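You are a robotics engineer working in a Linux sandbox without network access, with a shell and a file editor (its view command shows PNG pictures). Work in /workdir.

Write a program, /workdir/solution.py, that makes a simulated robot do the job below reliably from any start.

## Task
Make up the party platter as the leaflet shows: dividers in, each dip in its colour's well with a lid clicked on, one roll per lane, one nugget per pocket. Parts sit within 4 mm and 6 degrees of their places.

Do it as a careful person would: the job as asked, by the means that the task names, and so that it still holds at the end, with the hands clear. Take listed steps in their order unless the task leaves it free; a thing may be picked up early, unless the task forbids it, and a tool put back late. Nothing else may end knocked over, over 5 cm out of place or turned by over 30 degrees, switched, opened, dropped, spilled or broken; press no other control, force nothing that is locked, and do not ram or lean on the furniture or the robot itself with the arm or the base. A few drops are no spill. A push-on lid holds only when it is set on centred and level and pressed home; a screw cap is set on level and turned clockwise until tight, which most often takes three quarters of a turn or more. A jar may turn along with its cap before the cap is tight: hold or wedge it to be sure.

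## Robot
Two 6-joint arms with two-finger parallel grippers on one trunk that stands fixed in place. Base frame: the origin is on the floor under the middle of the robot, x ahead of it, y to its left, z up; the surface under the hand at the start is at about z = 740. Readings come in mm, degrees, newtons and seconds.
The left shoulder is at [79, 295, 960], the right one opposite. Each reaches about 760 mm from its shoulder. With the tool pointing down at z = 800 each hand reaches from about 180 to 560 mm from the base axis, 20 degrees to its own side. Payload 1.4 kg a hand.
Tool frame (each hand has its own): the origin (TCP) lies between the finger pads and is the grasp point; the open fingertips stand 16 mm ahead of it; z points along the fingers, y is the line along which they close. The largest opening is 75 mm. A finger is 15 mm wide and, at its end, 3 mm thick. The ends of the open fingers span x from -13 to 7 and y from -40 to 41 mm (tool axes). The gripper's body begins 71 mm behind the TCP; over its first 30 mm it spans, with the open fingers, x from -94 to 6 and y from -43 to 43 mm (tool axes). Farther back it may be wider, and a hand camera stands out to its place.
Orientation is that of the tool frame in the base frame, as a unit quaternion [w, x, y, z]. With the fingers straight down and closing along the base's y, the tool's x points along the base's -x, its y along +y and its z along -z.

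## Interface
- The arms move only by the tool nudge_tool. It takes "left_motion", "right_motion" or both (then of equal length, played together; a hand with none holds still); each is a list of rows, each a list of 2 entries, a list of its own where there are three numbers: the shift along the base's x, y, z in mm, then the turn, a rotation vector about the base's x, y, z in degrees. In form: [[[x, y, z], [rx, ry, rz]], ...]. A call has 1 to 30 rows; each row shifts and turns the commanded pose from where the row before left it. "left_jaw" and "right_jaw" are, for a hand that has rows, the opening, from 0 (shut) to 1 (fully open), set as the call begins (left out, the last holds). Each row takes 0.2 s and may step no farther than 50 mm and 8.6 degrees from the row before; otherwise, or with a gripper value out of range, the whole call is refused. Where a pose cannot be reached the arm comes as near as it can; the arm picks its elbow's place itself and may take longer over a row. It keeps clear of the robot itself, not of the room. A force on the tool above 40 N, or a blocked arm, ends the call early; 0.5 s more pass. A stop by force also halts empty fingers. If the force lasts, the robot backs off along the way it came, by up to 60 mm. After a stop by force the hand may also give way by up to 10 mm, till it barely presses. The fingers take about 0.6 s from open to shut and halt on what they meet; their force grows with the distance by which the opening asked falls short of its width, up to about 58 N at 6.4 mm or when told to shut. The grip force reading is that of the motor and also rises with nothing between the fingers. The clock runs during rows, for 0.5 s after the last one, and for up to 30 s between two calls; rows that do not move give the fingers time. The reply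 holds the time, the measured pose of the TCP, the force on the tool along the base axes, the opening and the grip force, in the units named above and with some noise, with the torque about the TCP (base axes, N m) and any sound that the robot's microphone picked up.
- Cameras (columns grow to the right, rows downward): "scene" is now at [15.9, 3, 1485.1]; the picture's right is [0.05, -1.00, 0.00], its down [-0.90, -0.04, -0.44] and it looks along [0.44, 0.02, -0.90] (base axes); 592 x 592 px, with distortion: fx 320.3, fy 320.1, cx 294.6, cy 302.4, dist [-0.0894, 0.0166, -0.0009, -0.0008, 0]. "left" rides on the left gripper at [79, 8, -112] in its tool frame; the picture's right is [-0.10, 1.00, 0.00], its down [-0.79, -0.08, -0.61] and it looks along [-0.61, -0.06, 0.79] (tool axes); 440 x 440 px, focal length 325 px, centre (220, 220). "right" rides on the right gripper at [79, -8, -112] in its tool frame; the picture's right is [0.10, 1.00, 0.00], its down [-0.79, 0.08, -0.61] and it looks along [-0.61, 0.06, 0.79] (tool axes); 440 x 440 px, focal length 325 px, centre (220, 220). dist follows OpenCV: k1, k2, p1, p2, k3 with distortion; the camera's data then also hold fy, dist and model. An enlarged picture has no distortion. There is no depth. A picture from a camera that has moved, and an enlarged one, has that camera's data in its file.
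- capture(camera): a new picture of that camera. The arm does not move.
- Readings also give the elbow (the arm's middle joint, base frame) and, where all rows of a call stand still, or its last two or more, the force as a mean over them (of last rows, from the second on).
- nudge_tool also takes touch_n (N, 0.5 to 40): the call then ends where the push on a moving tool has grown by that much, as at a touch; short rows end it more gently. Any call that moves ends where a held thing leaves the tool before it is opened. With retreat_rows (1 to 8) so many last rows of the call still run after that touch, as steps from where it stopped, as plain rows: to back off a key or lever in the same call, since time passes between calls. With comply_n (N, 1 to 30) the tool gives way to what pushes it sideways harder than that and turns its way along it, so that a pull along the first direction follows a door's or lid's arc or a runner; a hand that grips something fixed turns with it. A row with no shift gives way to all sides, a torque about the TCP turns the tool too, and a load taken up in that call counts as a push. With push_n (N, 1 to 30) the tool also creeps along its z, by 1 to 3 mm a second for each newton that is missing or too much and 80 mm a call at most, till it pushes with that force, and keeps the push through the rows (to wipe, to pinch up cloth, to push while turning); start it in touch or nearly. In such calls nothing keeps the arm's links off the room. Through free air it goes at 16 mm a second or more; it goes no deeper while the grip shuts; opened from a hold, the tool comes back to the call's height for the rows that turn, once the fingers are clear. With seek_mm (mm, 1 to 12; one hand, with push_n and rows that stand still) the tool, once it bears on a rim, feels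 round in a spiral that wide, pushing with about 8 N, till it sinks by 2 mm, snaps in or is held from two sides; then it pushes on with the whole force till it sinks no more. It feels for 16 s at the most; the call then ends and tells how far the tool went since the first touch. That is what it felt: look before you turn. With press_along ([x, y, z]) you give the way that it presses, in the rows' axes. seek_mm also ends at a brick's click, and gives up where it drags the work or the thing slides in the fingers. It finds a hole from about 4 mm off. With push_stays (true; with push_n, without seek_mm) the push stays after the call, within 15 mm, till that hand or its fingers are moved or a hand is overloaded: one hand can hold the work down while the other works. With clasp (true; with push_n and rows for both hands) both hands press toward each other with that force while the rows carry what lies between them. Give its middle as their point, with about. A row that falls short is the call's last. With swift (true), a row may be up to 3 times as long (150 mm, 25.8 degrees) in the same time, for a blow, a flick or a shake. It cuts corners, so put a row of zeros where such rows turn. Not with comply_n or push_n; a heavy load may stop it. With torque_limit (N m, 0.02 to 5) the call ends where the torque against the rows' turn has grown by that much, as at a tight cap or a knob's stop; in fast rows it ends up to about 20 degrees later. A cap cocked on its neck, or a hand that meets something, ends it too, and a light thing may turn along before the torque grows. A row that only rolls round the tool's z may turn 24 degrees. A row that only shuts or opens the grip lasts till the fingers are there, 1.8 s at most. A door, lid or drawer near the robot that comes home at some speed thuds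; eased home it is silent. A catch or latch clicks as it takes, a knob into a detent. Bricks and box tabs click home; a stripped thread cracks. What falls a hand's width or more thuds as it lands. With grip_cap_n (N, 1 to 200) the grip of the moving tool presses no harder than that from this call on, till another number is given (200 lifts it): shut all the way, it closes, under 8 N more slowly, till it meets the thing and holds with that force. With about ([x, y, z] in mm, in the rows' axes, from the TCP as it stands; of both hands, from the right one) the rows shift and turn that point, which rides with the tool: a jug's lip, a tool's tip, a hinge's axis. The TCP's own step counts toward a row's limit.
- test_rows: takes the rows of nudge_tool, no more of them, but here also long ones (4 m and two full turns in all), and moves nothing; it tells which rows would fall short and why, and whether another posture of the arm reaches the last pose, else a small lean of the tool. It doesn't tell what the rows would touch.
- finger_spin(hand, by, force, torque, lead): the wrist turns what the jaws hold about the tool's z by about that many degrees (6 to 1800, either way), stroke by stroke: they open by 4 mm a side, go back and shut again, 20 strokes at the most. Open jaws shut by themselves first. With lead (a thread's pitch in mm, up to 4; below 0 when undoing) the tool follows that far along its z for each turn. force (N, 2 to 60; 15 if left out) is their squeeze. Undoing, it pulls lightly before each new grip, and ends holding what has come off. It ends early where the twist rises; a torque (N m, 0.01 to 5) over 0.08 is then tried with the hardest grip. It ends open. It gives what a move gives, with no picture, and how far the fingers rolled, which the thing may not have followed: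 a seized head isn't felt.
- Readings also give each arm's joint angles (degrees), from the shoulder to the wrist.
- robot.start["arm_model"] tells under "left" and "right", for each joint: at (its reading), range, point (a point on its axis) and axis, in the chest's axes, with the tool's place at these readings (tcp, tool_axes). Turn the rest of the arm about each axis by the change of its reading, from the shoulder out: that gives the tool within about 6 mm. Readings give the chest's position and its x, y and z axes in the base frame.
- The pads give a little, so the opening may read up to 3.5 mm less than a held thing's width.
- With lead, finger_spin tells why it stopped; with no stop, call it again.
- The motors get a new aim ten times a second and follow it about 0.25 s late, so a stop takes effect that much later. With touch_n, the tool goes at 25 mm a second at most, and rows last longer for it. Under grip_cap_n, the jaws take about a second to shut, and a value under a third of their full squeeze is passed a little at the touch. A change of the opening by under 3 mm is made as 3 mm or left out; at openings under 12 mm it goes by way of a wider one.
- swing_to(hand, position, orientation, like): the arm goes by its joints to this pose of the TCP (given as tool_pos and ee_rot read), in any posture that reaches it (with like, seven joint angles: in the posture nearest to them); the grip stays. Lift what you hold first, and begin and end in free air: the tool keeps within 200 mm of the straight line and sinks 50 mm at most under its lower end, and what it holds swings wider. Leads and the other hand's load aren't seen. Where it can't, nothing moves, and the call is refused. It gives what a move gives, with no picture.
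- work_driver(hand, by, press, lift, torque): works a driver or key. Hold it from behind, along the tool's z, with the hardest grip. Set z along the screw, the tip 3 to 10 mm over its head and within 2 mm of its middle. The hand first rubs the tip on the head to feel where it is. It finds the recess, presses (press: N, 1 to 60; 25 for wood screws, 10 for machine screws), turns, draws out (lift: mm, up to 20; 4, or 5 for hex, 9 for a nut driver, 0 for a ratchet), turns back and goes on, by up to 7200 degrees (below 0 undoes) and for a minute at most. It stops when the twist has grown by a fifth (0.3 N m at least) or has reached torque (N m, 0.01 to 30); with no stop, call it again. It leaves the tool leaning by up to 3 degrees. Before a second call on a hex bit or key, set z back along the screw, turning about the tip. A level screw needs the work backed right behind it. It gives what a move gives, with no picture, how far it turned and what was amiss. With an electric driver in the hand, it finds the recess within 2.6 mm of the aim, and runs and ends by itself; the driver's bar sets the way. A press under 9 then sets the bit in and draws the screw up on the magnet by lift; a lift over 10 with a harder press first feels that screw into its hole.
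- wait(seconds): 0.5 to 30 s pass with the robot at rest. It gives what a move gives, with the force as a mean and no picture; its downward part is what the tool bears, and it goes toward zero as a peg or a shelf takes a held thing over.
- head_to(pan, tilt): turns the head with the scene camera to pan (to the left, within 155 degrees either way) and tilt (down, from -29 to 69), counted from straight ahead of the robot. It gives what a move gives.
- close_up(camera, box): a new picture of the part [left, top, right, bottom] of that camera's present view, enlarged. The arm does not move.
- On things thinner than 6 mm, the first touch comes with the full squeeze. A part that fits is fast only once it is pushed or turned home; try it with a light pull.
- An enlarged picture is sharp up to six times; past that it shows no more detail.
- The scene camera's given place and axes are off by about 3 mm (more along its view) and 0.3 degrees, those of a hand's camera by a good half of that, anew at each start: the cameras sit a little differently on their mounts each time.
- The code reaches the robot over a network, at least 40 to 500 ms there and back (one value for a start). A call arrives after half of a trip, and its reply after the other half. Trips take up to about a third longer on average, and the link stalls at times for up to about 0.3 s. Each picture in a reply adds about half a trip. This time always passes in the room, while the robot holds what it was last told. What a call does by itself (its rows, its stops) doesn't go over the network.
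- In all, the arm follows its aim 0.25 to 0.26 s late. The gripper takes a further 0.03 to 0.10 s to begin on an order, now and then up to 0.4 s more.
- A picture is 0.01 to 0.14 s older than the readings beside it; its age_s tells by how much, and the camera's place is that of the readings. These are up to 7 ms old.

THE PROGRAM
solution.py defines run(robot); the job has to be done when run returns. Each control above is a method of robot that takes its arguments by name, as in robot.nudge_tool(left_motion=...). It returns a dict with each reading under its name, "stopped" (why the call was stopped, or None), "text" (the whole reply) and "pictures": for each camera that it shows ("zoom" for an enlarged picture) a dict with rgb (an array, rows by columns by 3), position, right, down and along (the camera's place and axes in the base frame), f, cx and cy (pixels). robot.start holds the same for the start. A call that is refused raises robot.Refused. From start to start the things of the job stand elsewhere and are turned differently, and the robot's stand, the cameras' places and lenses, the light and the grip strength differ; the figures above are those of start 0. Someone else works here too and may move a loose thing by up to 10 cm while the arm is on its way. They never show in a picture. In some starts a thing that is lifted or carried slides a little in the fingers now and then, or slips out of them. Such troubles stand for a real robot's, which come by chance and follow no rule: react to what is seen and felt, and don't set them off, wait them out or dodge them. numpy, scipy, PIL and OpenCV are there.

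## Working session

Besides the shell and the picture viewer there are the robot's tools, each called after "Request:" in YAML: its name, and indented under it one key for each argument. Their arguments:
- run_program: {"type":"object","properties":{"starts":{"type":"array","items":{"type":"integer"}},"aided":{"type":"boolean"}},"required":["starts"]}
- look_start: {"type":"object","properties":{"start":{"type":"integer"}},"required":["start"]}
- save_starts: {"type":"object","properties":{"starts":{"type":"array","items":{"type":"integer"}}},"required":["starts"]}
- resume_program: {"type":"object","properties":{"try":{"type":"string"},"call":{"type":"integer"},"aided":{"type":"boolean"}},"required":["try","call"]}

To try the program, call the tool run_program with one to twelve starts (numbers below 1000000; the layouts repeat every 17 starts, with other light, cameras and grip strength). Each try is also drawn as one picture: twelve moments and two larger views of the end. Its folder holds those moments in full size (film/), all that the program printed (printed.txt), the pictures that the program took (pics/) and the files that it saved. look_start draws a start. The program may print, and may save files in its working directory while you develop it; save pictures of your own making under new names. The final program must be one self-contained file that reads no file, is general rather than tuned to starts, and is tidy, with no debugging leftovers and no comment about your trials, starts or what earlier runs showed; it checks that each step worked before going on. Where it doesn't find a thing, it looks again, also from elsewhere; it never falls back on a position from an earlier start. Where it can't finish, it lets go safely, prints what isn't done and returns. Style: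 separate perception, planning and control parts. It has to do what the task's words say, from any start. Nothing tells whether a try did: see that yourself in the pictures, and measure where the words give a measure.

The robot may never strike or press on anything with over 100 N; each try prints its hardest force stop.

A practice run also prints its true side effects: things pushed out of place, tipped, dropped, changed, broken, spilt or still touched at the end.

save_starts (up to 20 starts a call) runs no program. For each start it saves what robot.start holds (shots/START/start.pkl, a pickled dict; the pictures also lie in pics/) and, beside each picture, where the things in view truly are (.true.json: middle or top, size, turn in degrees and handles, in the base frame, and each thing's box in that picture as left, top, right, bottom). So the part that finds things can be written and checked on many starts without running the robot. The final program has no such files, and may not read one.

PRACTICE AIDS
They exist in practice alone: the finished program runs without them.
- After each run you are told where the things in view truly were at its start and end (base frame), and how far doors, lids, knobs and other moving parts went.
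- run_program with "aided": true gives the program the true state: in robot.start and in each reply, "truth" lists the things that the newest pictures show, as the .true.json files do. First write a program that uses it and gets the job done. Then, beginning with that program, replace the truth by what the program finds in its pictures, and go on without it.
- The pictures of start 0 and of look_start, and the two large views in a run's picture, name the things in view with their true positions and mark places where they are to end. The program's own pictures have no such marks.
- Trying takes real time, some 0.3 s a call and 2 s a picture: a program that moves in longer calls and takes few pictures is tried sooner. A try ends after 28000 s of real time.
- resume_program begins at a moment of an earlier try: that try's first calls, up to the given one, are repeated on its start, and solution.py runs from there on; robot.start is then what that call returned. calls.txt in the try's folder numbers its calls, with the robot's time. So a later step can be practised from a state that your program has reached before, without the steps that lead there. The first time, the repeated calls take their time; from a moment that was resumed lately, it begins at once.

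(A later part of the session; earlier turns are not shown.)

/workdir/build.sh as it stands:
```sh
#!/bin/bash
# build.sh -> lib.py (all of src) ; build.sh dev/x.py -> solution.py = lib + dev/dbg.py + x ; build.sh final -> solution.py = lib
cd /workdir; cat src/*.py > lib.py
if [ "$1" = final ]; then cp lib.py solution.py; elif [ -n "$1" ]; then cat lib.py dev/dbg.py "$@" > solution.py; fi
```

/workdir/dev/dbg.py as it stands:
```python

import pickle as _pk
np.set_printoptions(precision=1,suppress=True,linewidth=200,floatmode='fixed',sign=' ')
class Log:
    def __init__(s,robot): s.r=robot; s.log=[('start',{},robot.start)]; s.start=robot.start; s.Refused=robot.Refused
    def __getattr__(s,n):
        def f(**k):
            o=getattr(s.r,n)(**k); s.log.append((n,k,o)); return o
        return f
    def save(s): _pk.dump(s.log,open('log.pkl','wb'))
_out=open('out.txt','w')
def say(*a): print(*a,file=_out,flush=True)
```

Request:
run_program:
  starts: [58,59,39,200,208,343,178,161]
  aided: true

```text
start 58: the program ran to its end; ended at 493 s after 224 calls; force stops 0; side effects: none; picture: runs/063_start58/film.png
truly, at the start (base frame, mm): party platter middle [463.0, -53.0, 755.0], turned -91.0 degrees; platter divider middle [445.0, -443.0, 767.0], turned -90.0 degrees; platter divider middle [445.0, -489.0, 767.0], turned -90.0 degrees; golden spring roll middle [293.0, 340.0, 760.0], turned -88.0 degrees; golden spring roll middle [351.0, 346.0, 760.0], turned -93.0 degrees; golden spring roll middle [409.0, 339.0, 760.0], turned -90.0 degrees; golden spring roll middle [467.0, 345.0, 760.0], turned -94.0 degrees; golden spring roll middle [539.0, 376.0, 760.0], turned 96.0 degrees; golden spring roll middle [626.0, 333.0,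 758.0], turned 151.0 degrees; golden nugget middle [292.0, 209.0, 759.0], turned -86.0 degrees; golden nugget middle [350.0, 217.0, 759.0], turned -97.0 degrees; golden nugget middle [408.0, 208.0, 759.0], turned 91.0 degrees; golden nugget middle [468.0, 201.0, 759.0], turned 89.0 degrees; golden nugget middle [524.0, 207.0, 759.0], turned 85.0 degrees; golden nugget middle [598.0, 230.0, 759.0], turned 11.0 degrees; chilli dip cup middle [435.0, -289.0, 764.0], turned -90.0 degrees
truly, at the end (base frame, mm): party platter middle [462.0, -53.0, 755.0], turned -91.0 degrees; platter divider middle [445.0, -443.0, 767.0], turned -90.0 degrees; platter divider middle [445.0, -489.0, 767.0], turned -90.0 degrees; golden spring roll middle [446.0, 53.0, 758.0], turned -91.0 degrees; golden spring roll middle [562.0, 50.0, 758.0], turned -92.0 degrees; golden spring roll middle [523.0, 51.0, 758.0], turned -92.0 degrees; golden spring roll middle [484.0, 52.0, 758.0], turned -92.0 degrees; golden spring roll middle [406.0, 54.0, 758.0], turned 88.0 degrees; golden spring roll middle [364.0, 54.0, 758.0], turned 90.0 degrees; golden nugget middle [292.0, 209.0, 759.0], turned -86.0 degrees; golden nugget middle [350.0, 217.0, 759.0], turned -97.0 degrees; golden nugget middle [408.0, 208.0, 759.0], turned 91.0 degrees; golden nugget middle [468.0, 201.0, 759.0], turned 89.0 degrees; golden nugget middle [524.0, 207.0, 759.0], turned 85.0 degrees; golden nugget middle [598.0, 230.0, 759.0], turned 11.0 degrees; chilli dip cup middle [435.0, -289.0, 764.0], turned -90.0 degrees
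rolls [[1.9, 3.0], [1.0, 2.1], [1.2, 0.8], [1.4, 0.7], [1.0, 0.9], [1.1, 1.9]]

start 59: the program ran to its end; ended at 503 s after 222 calls; force stops 0; side effects: none; picture: runs/063_start59/film.png
truly, at the start (base frame, mm): party platter middle [400.0, 34.0, 755.0], turned -90.0 degrees; platter divider middle [395.0, -343.0, 767.0], turned -90.0 degrees; platter divider middle [395.0, -389.0, 767.0], turned -90.0 degrees; golden spring roll middle [250.0, 401.0, 760.0], turned -87.0 degrees; golden spring roll middle [308.0, 407.0, 760.0], turned -92.0 degrees; golden spring roll middle [366.0, 401.0, 760.0], turned -89.0 degrees; golden spring roll middle [375.0, 492.0, 753.0], turned 0.0 degrees; golden spring roll middle [493.0, 469.0, 760.0], turned 85.0 degrees; golden nugget middle [250.0, 270.0, 759.0], turned -85.0 degrees; golden nugget middle [308.0, 278.0, 759.0], turned -96.0 degrees; golden nugget middle [366.0, 270.0, 759.0], turned 92.0 degrees; golden nugget middle [429.0, 381.0, 759.0], turned 159.0 degrees; golden nugget middle [633.0, 299.0, 751.0], turned -97.0 degrees; golden nugget middle [562.0, 306.0, 759.0], turned 83.0 degrees; chilli dip cup middle [385.0, -189.0, 764.0], turned -90.0 degrees; mustard dip cup middle [480.0, -189.0, 764.0], turned -90.0 degrees
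truly, at the end (base frame, mm): party platter middle [400.0, 34.0, 755.0], turned -90.0 degrees; platter divider middle [395.0, -343.0, 767.0], turned -90.0 degrees; platter divider middle [395.0, -389.0, 767.0], turned -90.0 degrees; golden spring roll middle [458.0, 140.0, 758.0], turned -90.0 degrees; golden spring roll middle [420.0, 141.0, 758.0], turned -90.0 degrees; golden spring roll middle [498.0, 140.0, 758.0], turned -90.0 degrees; golden spring roll middle [341.0, 140.0, 758.0], turned -91.0 degrees; golden spring roll middle [382.0, 140.0, 758.0], turned 90.0 degrees; golden spring roll middle [301.0, 140.0, 758.0], turned -89.0 degrees; golden nugget middle [250.0, 270.0, 759.0], turned -85.0 degrees; golden nugget middle [308.0, 278.0, 759.0], turned -96.0 degrees; golden nugget middle [366.0, 270.0, 759.0], turned 92.0 degrees; golden nugget middle [429.0, 381.0, 759.0], turned 159.0 degrees; golden nugget middle [633.0, 299.0, 751.0], turned -97.0 degrees; golden nugget middle [562.0, 306.0, 759.0], turned 83.0 degrees; chilli dip cup middle [385.0, -189.0, 764.0], turned -90.0 degrees
rolls [[1.2, 0.1], [1.1, 0.2], [0.5, 0.7], [2.5, 2.5], [1.2, 2.2], [0.8, 0.9]]

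start 39: the program ran to its end; ended at 519 s after 218 calls; force stops 0; side effects: none; picture: runs/063_start39/film.png
truly, at the start (base frame, mm): party platter middle [342.0, 49.0, 755.0], turned -89.0 degrees; platter divider middle [345.0, -343.0, 767.0], turned -90.0 degrees; platter divider middle [345.0, -389.0, 767.0], turned -90.0 degrees; golden spring roll middle [179.0, 472.0, 760.0], turned 108.0 degrees; golden spring roll middle [241.0, 430.0, 760.0], turned -88.0 degrees; golden spring roll middle [299.0, 428.0, 760.0], turned -85.0 degrees; golden spring roll middle [356.0, 438.0, 760.0], turned -89.0 degrees; golden spring roll middle [415.0, 435.0, 760.0], turned -84.0 degrees; golden spring roll middle [531.0, 482.0, 752.0], turned 119.0 degrees; golden nugget middle [192.0, 290.0, 759.0], turned -81.0 degrees; golden nugget middle [249.0, 301.0, 759.0], turned -92.0 degrees; golden nugget middle [307.0, 297.0, 759.0], turned 96.0 degrees; golden nugget middle [365.0, 309.0, 759.0], turned -83.0 degrees; golden nugget middle [472.0, 347.0, 759.0], turned -7.0 degrees; golden nugget middle [563.0, 336.0, 751.0], turned 159.0 degrees; chilli dip cup middle [335.0, -189.0, 764.0], turned -90.0 degrees
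truly, at the end (base frame, mm): party platter middle [342.0, 49.0, 755.0], turned -89.0 degrees; platter divider middle [345.0, -343.0, 767.0], turned -90.0 degrees; platter divider middle [345.0, -389.0, 767.0], turned -90.0 degrees; golden spring roll middle [242.0, 153.0, 758.0], turned 90.0 degrees; golden spring roll middle [321.0, 153.0, 758.0], turned -91.0 degrees; golden spring roll middle [398.0, 157.0, 758.0], turned -89.0 degrees; golden spring roll middle [361.0, 155.0, 758.0], turned -90.0 degrees; golden spring roll middle [438.0, 157.0, 758.0], turned -90.0 degrees; golden spring roll middle [281.0, 154.0, 758.0], turned 90.0 degrees; golden nugget middle [192.0, 290.0, 759.0], turned -81.0 degrees; golden nugget middle [249.0, 301.0, 759.0], turned -92.0 degrees; golden nugget middle [307.0, 297.0, 759.0], turned 96.0 degrees; golden nugget middle [365.0, 309.0, 759.0], turned -83.0 degrees; golden nugget middle [472.0, 347.0, 759.0], turned -7.0 degrees; golden nugget middle [563.0, 336.0, 751.0], turned 159.0 degrees; chilli dip cup middle [335.0, -189.0, 764.0], turned -90.0 degrees
rolls [[0.8, 0.2], [1.2, 0.2], [1.2, 0.9], [1.8, 1.3], [0.3, 0.7], [0.8, 1.8]]

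start 200: the program ran to its end; ended at 415 s after 191 calls; force stops 0; side effects: none; picture: runs/063_start200/film.png
truly, at the start (base frame, mm): party platter middle [417.0, 22.0, 755.0], turned -89.0 degrees; platter divider middle [394.0, -361.0, 767.0], turned -90.0 degrees; platter divider middle [394.0, -407.0, 767.0], turned -90.0 degrees; golden spring roll middle [225.0, 450.0, 760.0], turned -84.0 degrees; golden spring roll middle [291.0, 421.0, 760.0], turned -91.0 degrees; golden spring roll middle [349.0, 416.0, 760.0], turned -88.0 degrees; golden spring roll middle [407.0, 423.0, 760.0], turned -92.0 degrees; golden spring roll middle [465.0, 418.0, 760.0], turned -87.0 degrees; golden spring roll middle [570.0, 487.0, 752.0], turned 106.0 degrees; golden nugget middle [217.0, 322.0, 759.0], turned 99.0 degrees; golden nugget middle [289.0, 271.0, 759.0], turned 15.0 degrees; golden nugget middle [351.0, 285.0, 759.0], turned 93.0 degrees; golden nugget middle [409.0, 294.0, 759.0], turned -86.0 degrees; golden nugget middle [600.0, 342.0, 751.0], turned 116.0 degrees; chilli dip cup middle [383.0, -207.0, 764.0], turned -90.0 degrees; mustard dip cup middle [484.0, -272.0, 764.0], turned 19.0 degrees
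truly, at the end (base frame, mm): party platter middle [417.0, 22.0, 755.0], turned -89.0 degrees; platter divider middle [394.0, -361.0, 767.0], turned -90.0 degrees; platter divider middle [394.0, -407.0, 767.0], turned -90.0 degrees; golden spring roll middle [357.0, 127.0, 758.0], turned -90.0 degrees; golden spring roll middle [435.0, 128.0, 758.0], turned -90.0 degrees; golden spring roll middle [513.0, 129.0, 758.0], turned -90.0 degrees; golden spring roll middle [395.0, 128.0, 758.0], turned -89.0 degrees; golden spring roll middle [474.0, 129.0, 758.0], turned -89.0 degrees; golden spring roll middle [318.0, 127.0, 758.0], turned -88.0 degrees; golden nugget middle [217.0, 322.0, 759.0], turned 99.0 degrees; golden nugget middle [289.0, 271.0, 759.0], turned 15.0 degrees; golden nugget middle [351.0, 285.0, 759.0], turned 93.0 degrees; golden nugget middle [409.0, 294.0, 759.0], turned -86.0 degrees; golden nugget middle [600.0, 342.0, 751.0], turned 116.0 degrees; golden nugget middle [526.0, 389.0, 759.0], turned -91.0 degrees; chilli dip cup middle [383.0, -207.0, 764.0], turned -90.0 degrees
rolls [[1.6, 0.9], [1.2, 0.4], [0.8, 0.2], [1.1, 0.2], [1.9, 1.3], [1.7, 1.5]]

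start 208: the program ran to its end; ended at 627 s after 287 calls; force stops 0; side effects: none; picture: runs/063_start208/film.png
truly, at the start (base frame, mm): party platter middle [317.0, 20.0, 755.0], turned -88.0 degrees; platter divider middle [339.0, -377.0, 767.0], turned -89.0 degrees; platter divider middle [340.0, -423.0, 767.0], turned -89.0 degrees; golden spring roll middle [189.0, 436.0, 760.0], turned -85.0 degrees; golden spring roll middle [246.0, 444.0, 760.0], turned -90.0 degrees; golden spring roll middle [305.0, 440.0, 760.0], turned -87.0 degrees; golden spring roll middle [362.0, 448.0, 760.0], turned -91.0 degrees; golden spring roll middle [421.0, 443.0, 760.0], turned -86.0 degrees; golden spring roll middle [531.0, 478.0, 756.0], turned 137.0 degrees; golden nugget middle [193.0, 305.0, 759.0], turned -83.0 degrees; golden nugget middle [251.0, 315.0, 759.0], turned -94.0 degrees; golden nugget middle [309.0, 309.0, 759.0], turned 94.0 degrees; golden nugget middle [367.0, 319.0, 759.0], turned -85.0 degrees; golden nugget middle [425.0, 313.0, 759.0], turned 88.0 degrees; golden nugget middle [479.0, 354.0, 759.0], turned 97.0 degrees; chilli dip cup middle [327.0, -223.0, 764.0], turned -89.0 degrees
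truly, at the end (base frame, mm): party platter middle [317.0, 20.0, 755.0], turned -88.0 degrees; platter divider middle [339.0, -377.0, 767.0], turned -89.0 degrees; platter divider middle [340.0, -423.0, 767.0], turned -89.0 degrees; golden spring roll middle [214.0, 122.0, 758.0], turned -88.0 degrees; golden spring roll middle [292.0, 123.0, 758.0], turned 92.0 degrees; golden spring roll middle [371.0, 127.0, 758.0], turned -87.0 degrees; golden spring roll middle [332.0, 128.0, 758.0], turned -88.0 degrees; golden spring roll middle [412.0, 128.0, 758.0], turned -88.0 degrees; golden spring roll middle [253.0, 122.0, 758.0], turned 91.0 degrees; golden nugget middle [193.0, 305.0, 759.0], turned -83.0 degrees; golden nugget middle [251.0, 315.0, 759.0], turned -94.0 degrees; golden nugget middle [309.0, 309.0, 759.0], turned 94.0 degrees; golden nugget middle [367.0, 319.0, 759.0], turned -85.0 degrees; golden nugget middle [425.0, 313.0, 759.0], turned 88.0 degrees; golden nugget middle [479.0, 354.0, 759.0], turned 97.0 degrees; chilli dip cup middle [327.0, -223.0, 764.0], turned -89.0 degrees
rolls [[2.0, 1.3], [2.0, 1.0], [0.9, 0.7], [2.1, 0.7], [1.9, 0.7], [0.8, 0.7]]

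start 343: the program ran to its end; ended at 516 s after 214 calls; force stops 0; side effects: none; picture: runs/063_start343/film.png
truly, at the start (base frame, mm): party platter middle [365.0, -75.0, 755.0], turned -91.0 degrees; platter divider middle [327.0, -462.0, 767.0], turned -91.0 degrees; platter divider middle [326.0, -508.0, 767.0], turned -91.0 degrees; golden spring roll middle [200.0, 301.0, 760.0], turned -87.0 degrees; golden spring roll middle [258.0, 307.0, 760.0], turned -92.0 degrees; golden spring roll middle [316.0, 301.0, 760.0], turned -89.0 degrees; golden spring roll middle [374.0, 307.0, 760.0], turned -93.0 degrees; golden spring roll middle [432.0, 301.0, 760.0], turned -88.0 degrees; golden spring roll middle [490.0, 307.0, 760.0], turned -91.0 degrees; golden nugget middle [200.0, 170.0, 759.0], turned -85.0 degrees; golden nugget middle [258.0, 178.0, 759.0], turned -96.0 degrees; golden nugget middle [316.0, 170.0, 759.0], turned 92.0 degrees; golden nugget middle [388.0, 147.0, 759.0], turned -63.0 degrees; golden nugget middle [617.0, 183.0, 751.0], turned 11.0 degrees; golden nugget middle [479.0, 198.0, 759.0], turned 156.0 degrees; chilli dip cup middle [353.0, -317.0, 764.0], turned -93.0 degrees
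truly, at the end (base frame, mm): party platter middle [365.0, -75.0, 755.0], turned -91.0 degrees; platter divider middle [327.0, -462.0, 767.0], turned -91.0 degrees; platter divider middle [326.0, -508.0, 767.0], turned -91.0 degrees; golden spring roll middle [267.0, 31.0, 758.0], turned -91.0 degrees; golden spring roll middle [425.0, 29.0, 758.0], turned -91.0 degrees; golden spring roll middle [385.0, 31.0, 758.0], turned -92.0 degrees; golden spring roll middle [346.0, 32.0, 758.0], turned -91.0 degrees; golden spring roll middle [306.0, 30.0, 758.0], turned -91.0 degrees; golden spring roll middle [464.0, 29.0, 758.0], turned -91.0 degrees; golden nugget middle [200.0, 170.0, 759.0], turned -85.0 degrees; golden nugget middle [258.0, 178.0, 759.0], turned -96.0 degrees; golden nugget middle [316.0, 170.0, 759.0], turned 92.0 degrees; golden nugget middle [388.0, 147.0, 759.0], turned -63.0 degrees; golden nugget middle [617.0, 183.0, 751.0], turned 11.0 degrees; golden nugget middle [479.0, 198.0, 759.0], turned 156.0 degrees; chilli dip cup middle [353.0, -317.0, 764.0], turned -93.0 degrees
rolls [[1.8, 0.1], [2.1, 1.1], [0.7, 1.1], [0.3, 1.3], [2.0, 1.3], [1.7, 0.6]]

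start 178: the program ran to its end; ended at 558 s after 245 calls; force stops 0; side effects: none; picture: runs/063_start178/film.png
truly, at the start (base frame, mm): party platter middle [400.0, 34.0, 755.0], turned -90.0 degrees; platter divider middle [395.0, -343.0, 767.0], turned -90.0 degrees; platter divider middle [395.0, -389.0, 767.0], turned -90.0 degrees; golden spring roll middle [250.0, 401.0, 760.0], turned -87.0 degrees; golden spring roll middle [308.0, 407.0, 760.0], turned -92.0 degrees; golden spring roll middle [366.0, 401.0, 760.0], turned -89.0 degrees; golden spring roll middle [375.0, 492.0, 753.0], turned 0.0 degrees; golden spring roll middle [493.0, 469.0, 760.0], turned 85.0 degrees; golden spring roll middle [582.0, 425.0, 753.0], turned -90.0 degrees; golden nugget middle [250.0, 270.0, 759.0], turned -85.0 degrees; golden nugget middle [308.0, 278.0, 759.0], turned -96.0 degrees; golden nugget middle [366.0, 270.0, 759.0], turned 92.0 degrees; golden nugget middle [429.0, 381.0, 759.0], turned 159.0 degrees; golden nugget middle [633.0, 299.0, 751.0], turned -97.0 degrees; golden nugget middle [562.0, 306.0, 759.0], turned 83.0 degrees; chilli dip cup middle [385.0, -189.0, 764.0], turned -90.0 degrees
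truly, at the end (base frame, mm): party platter middle [400.0, 34.0, 755.0], turned -90.0 degrees; platter divider middle [395.0, -343.0, 767.0], turned -90.0 degrees; platter divider middle [395.0, -389.0, 767.0], turned -90.0 degrees; golden spring roll middle [458.0, 140.0, 758.0], turned -90.0 degrees; golden spring roll middle [420.0, 139.0, 758.0], turned -90.0 degrees; golden spring roll middle [497.0, 140.0, 758.0], turned -90.0 degrees; golden spring roll middle [340.0, 139.0, 758.0], turned -90.0 degrees; golden spring roll middle [381.0, 139.0, 758.0], turned 90.0 degrees; golden spring roll middle [300.0, 140.0, 758.0], turned -90.0 degrees; golden nugget middle [250.0, 270.0, 759.0], turned -85.0 degrees; golden nugget middle [308.0, 278.0, 759.0], turned -96.0 degrees; golden nugget middle [366.0, 270.0, 759.0], turned 92.0 degrees; golden nugget middle [429.0, 381.0, 759.0], turned 159.0 degrees; golden nugget middle [633.0, 299.0, 751.0], turned -97.0 degrees; golden nugget middle [562.0, 306.0, 759.0], turned 83.0 degrees; chilli dip cup middle [385.0, -189.0, 764.0], turned -90.0 degrees
rolls [[1.1, 0.5], [1.2, 0.6], [1.5, 1.0], [2.6, 1.8], [1.9, 0.2], [0.6, 2.4]]

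start 161: the program ran to its end; ended at 487 s after 222 calls; force stops 0; side effects: none; picture: runs/063_start161/film.png
truly, at the start (base frame, mm): party platter middle [400.0, 34.0, 755.0], turned -90.0 degrees; platter divider middle [395.0, -343.0, 767.0], turned -90.0 degrees; platter divider middle [395.0, -389.0, 767.0], turned -90.0 degrees; golden spring roll middle [250.0, 401.0, 760.0], turned -87.0 degrees; golden spring roll middle [308.0, 407.0, 760.0], turned -92.0 degrees; golden spring roll middle [366.0, 401.0, 760.0], turned -89.0 degrees; golden spring roll middle [375.0, 492.0, 753.0], turned 0.0 degrees; golden spring roll middle [493.0, 469.0, 760.0], turned 85.0 degrees; golden spring roll middle [582.0, 425.0, 753.0], turned -90.0 degrees; golden nugget middle [250.0, 270.0, 759.0], turned -85.0 degrees; golden nugget middle [308.0, 278.0, 759.0], turned -96.0 degrees; golden nugget middle [366.0, 270.0, 759.0], turned 92.0 degrees; golden nugget middle [429.0, 381.0, 759.0], turned 159.0 degrees; golden nugget middle [633.0, 299.0, 751.0], turned -97.0 degrees; golden nugget middle [562.0, 306.0, 759.0], turned 83.0 degrees; chilli dip cup middle [385.0, -189.0, 764.0], turned -90.0 degrees
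truly, at the end (base frame, mm): party platter middle [400.0, 34.0, 755.0], turned -90.0 degrees; platter divider middle [395.0, -343.0, 767.0], turned -90.0 degrees; platter divider middle [395.0, -389.0, 767.0], turned -90.0 degrees; golden spring roll middle [457.0, 140.0, 758.0], turned -90.0 degrees; golden spring roll middle [419.0, 141.0, 758.0], turned -90.0 degrees; golden spring roll middle [498.0, 140.0, 758.0], turned -90.0 degrees; golden spring roll middle [340.0, 139.0, 758.0], turned -91.0 degrees; golden spring roll middle [382.0, 140.0, 758.0], turned 90.0 degrees; golden spring roll middle [299.0, 140.0, 758.0], turned -91.0 degrees; golden nugget middle [250.0, 270.0, 759.0], turned -85.0 degrees; golden nugget middle [308.0, 278.0, 759.0], turned -96.0 degrees; golden nugget middle [366.0, 270.0, 759.0], turned 92.0 degrees; golden nugget middle [429.0, 381.0, 759.0], turned 159.0 degrees; golden nugget middle [633.0, 299.0, 751.0], turned -97.0 degrees; golden nugget middle [562.0, 306.0, 759.0], turned 83.0 degrees; chilli dip cup middle [385.0, -189.0, 764.0], turned -90.0 degrees
rolls [[1.3, 0.2], [1.6, 0.2], [0.4, 1.1], [2.6, 2.4], [1.2, 1.4], [1.2, 0.6]]
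```

```bash
cd /workdir; cp tmp/final_053.py solution.py; for d in runs/063_*; do echo "== $d"; grep -h "MOVE\|shut\|SETBACK" $d/out.txt | awk '/MOVE/{ if (s) print s; s=""; m=$0; sub(/.* y/,"y",m); s=m; next} /shut/{s=s" ["$2"/"$3"]"; next} {s=s" "substr($0,1,110)} END{print s}' | grep "\[\|SETB"; done
```

```text
== runs/063_start161
y180 t0 l0 a0 g28/44/33 [26.2/1.9]
y180 t0 l0 a0 g28/44/33 [26.4/0.8] [26.0/1.5]
y0 t0 l0 a0 g28/44/33 [24.7/3.4]
y0 t0 l0 a0 g28/44/37 [26.0/1.4]
y0 t0 l0 a0 g28/44/37 [24.9/3.1]
y180 t0 l6 a0 g28/37/33 [25.5/2.4]
== runs/063_start178
y180 t0 l0 a0 g28/44/33 [26.1/1.5]
y180 t0 l0 a0 g28/44/33 [26.5/1.1]
y0 t0 l0 a0 g28/44/33 [26.1/2.0] #97 SETBACK the left arm was stopped: stopped in row 14 (left hand): the held thing left the tool; the command
y0 t0 l0 a0 g28/44/33 [25.7/2.0]
y0 t0 l0 a0 g28/44/33 [26.1/2.0]
y0 t10 l0 a-2 g28/44/37 [26.1/1.8]
y180 t0 l6 a0 g28/37/33 [26.1/0.7] [25.0/2.6]
== runs/063_start200
y0 t0 l0 a0 g28/44/33 [24.6/4.1]
y180 t0 l0 a0 g28/44/33 [24.6/3.9]
y0 t0 l0 a0 g28/44/33 [26.7/1.2]
y180 t0 l0 a0 g28/44/33 [24.6/4.2]
y0 t0 l0 a0 g28/44/33 [26.0/1.8]
y0 t0 l-12 a-15 g28/37/33 [26.2/1.3] [26.5/1.3] [24.2/3.1]
== runs/063_start208
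y180 t0 l0 a0 g28/44/33 [24.7/3.1]
y180 t0 l0 a0 g28/44/37 [24.5/3.3]
y180 t0 l0 a0 g28/44/33 [25.9/2.2]
y180 t0 l0 a-14 g28/38/33 [24.7/3.4]
y0 t0 l0 a0 g28/44/33 [24.4/3.6]
y180 t20 l6 a4 g28/43/37 [24.2/3.5]
y180 t0 l0 a0 g28/38/33 [26.6/1.4] #197 SETBACK the left arm was stopped: stopped in row 5 (left hand): the held thing left the tool; the command
y180 t0 l6 a0 g28/37/37 [25.5/2.2]
y0 t-20 l6 a19 g28/43/33 [24.3/3.6]
y180 t0 l6 a0 g28/34/33 [26.5/0.9] [24.3/3.4]
== runs/063_start343
y180 t10 l0 a2 g28/44/33 [26.4/1.5]
y180 t0 l0 a0 g28/44/33 [26.4/1.3]
y180 t0 l0 a0 g28/44/33 [24.4/4.0]
y180 t0 l0 a0 g28/44/33 [24.8/3.0]
y180 t0 l0 a0 g28/44/33 [26.4/1.9]
y0 t20 l12 a-4 g28/43/37 [25.6/2.2]
y180 t0 l0 a0 g28/44/33 [24.4/4.0]
== runs/063_start39
y180 t0 l0 a0 g28/44/33 [26.2/1.9]
y180 t0 l0 a0 g28/44/33 [26.5/1.1]
y180 t0 l0 a0 g28/44/33 [26.0/2.6]
y0 t0 l0 a0 g28/44/37 [26.2/1.6]
y180 t0 l6 a0 g28/43/37 [25.8/2.5]
y0 t-10 l0 a2 g28/44/33 [24.5/3.7]
y180 t0 l0 a0 g28/35/33 [26.5/1.2]
== runs/063_start58
y0 t-20 l-6 a4 g28/43/33 [26.4/1.7]
y0 t-10 l0 a2 g28/44/33 [26.4/1.4]
y180 t10 l0 a2 g28/44/33 [24.4/4.1]
y180 t0 l0 a0 g28/44/33 [25.8/2.0]
y180 t0 l0 a0 g28/44/33 [26.2/1.9]
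y180 t40 l0 a22 g28/44/33 [26.4/1.5] [25.8/2.2] [24.6/3.7]
y180 t0 l0 a0 g28/35/33 [26.0/1.8]
== runs/063_start59
y180 t0 l0 a0 g28/44/33 [26.4/1.9]
y180 t0 l0 a0 g28/44/33 [25.9/1.9]
y0 t0 l0 a0 g28/44/33 [26.2/1.5]
y0 t0 l0 a0 g28/44/37 [26.5/1.1]
y0 t0 l0 a0 g28/44/37 [26.3/1.1]
y180 t0 l6 a0 g28/37/33 [26.3/1.3]
```

```bash
cd /workdir; ./build.sh final; cp solution.py tmp/final_064.py; rm -rf tmp/src_064; cp -r src tmp/src_064; diff tmp/final_053.py solution.py
```

```text
335c335
< ROLL = Kind("roll", 6, np.array([50.3, 14.3, 11.5]), ROLL_HULL, (47, 5), 2.5, 9, (3.0, 4.2), outline=ROLL_OUTLINE, give=4.0)
---
> ROLL = Kind("roll", 6, np.array([50.3, 14.3, 11.5]), ROLL_HULL, (47, 5), 1.6, 9, (3.0, 4.2), outline=ROLL_OUTLINE, give=4.0)
2190c2190,2194
<         """Shuts the fingers on a part. A soft one that lies askew gives way: they must not creep on and crush it."""
---
>         """Shuts the fingers on a part.
> 
>         They stop at the first touch of a soft one, and begin anew if that holds it too lightly for its overhang.
>         One that lies askew gives way: they must not creep on and crush it.
>         """
2192,2194c2196,2204
<         arm.shut(kind.grip_force)
<         if not (arm.grips and move.width - 8 < arm.gap < move.width + 3):
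<             raise Setback(f"the fingers missed the {kind.name}")
---
>         needed = np.interp(abs(move.grip[0, 3]), (5, 12), (1.1, 2.7)) if kind.give else 0
>         for again in range(6):
>             if again:
>                 arm.set_gap(move.pick_gap)
>             arm.shut(kind.grip_force)
>             if not (arm.grips and move.width - 8 < arm.gap < move.width + 3):
>                 raise Setback(f"the fingers missed the {kind.name}")
>             if arm.squeeze >= needed:
>                 break
```

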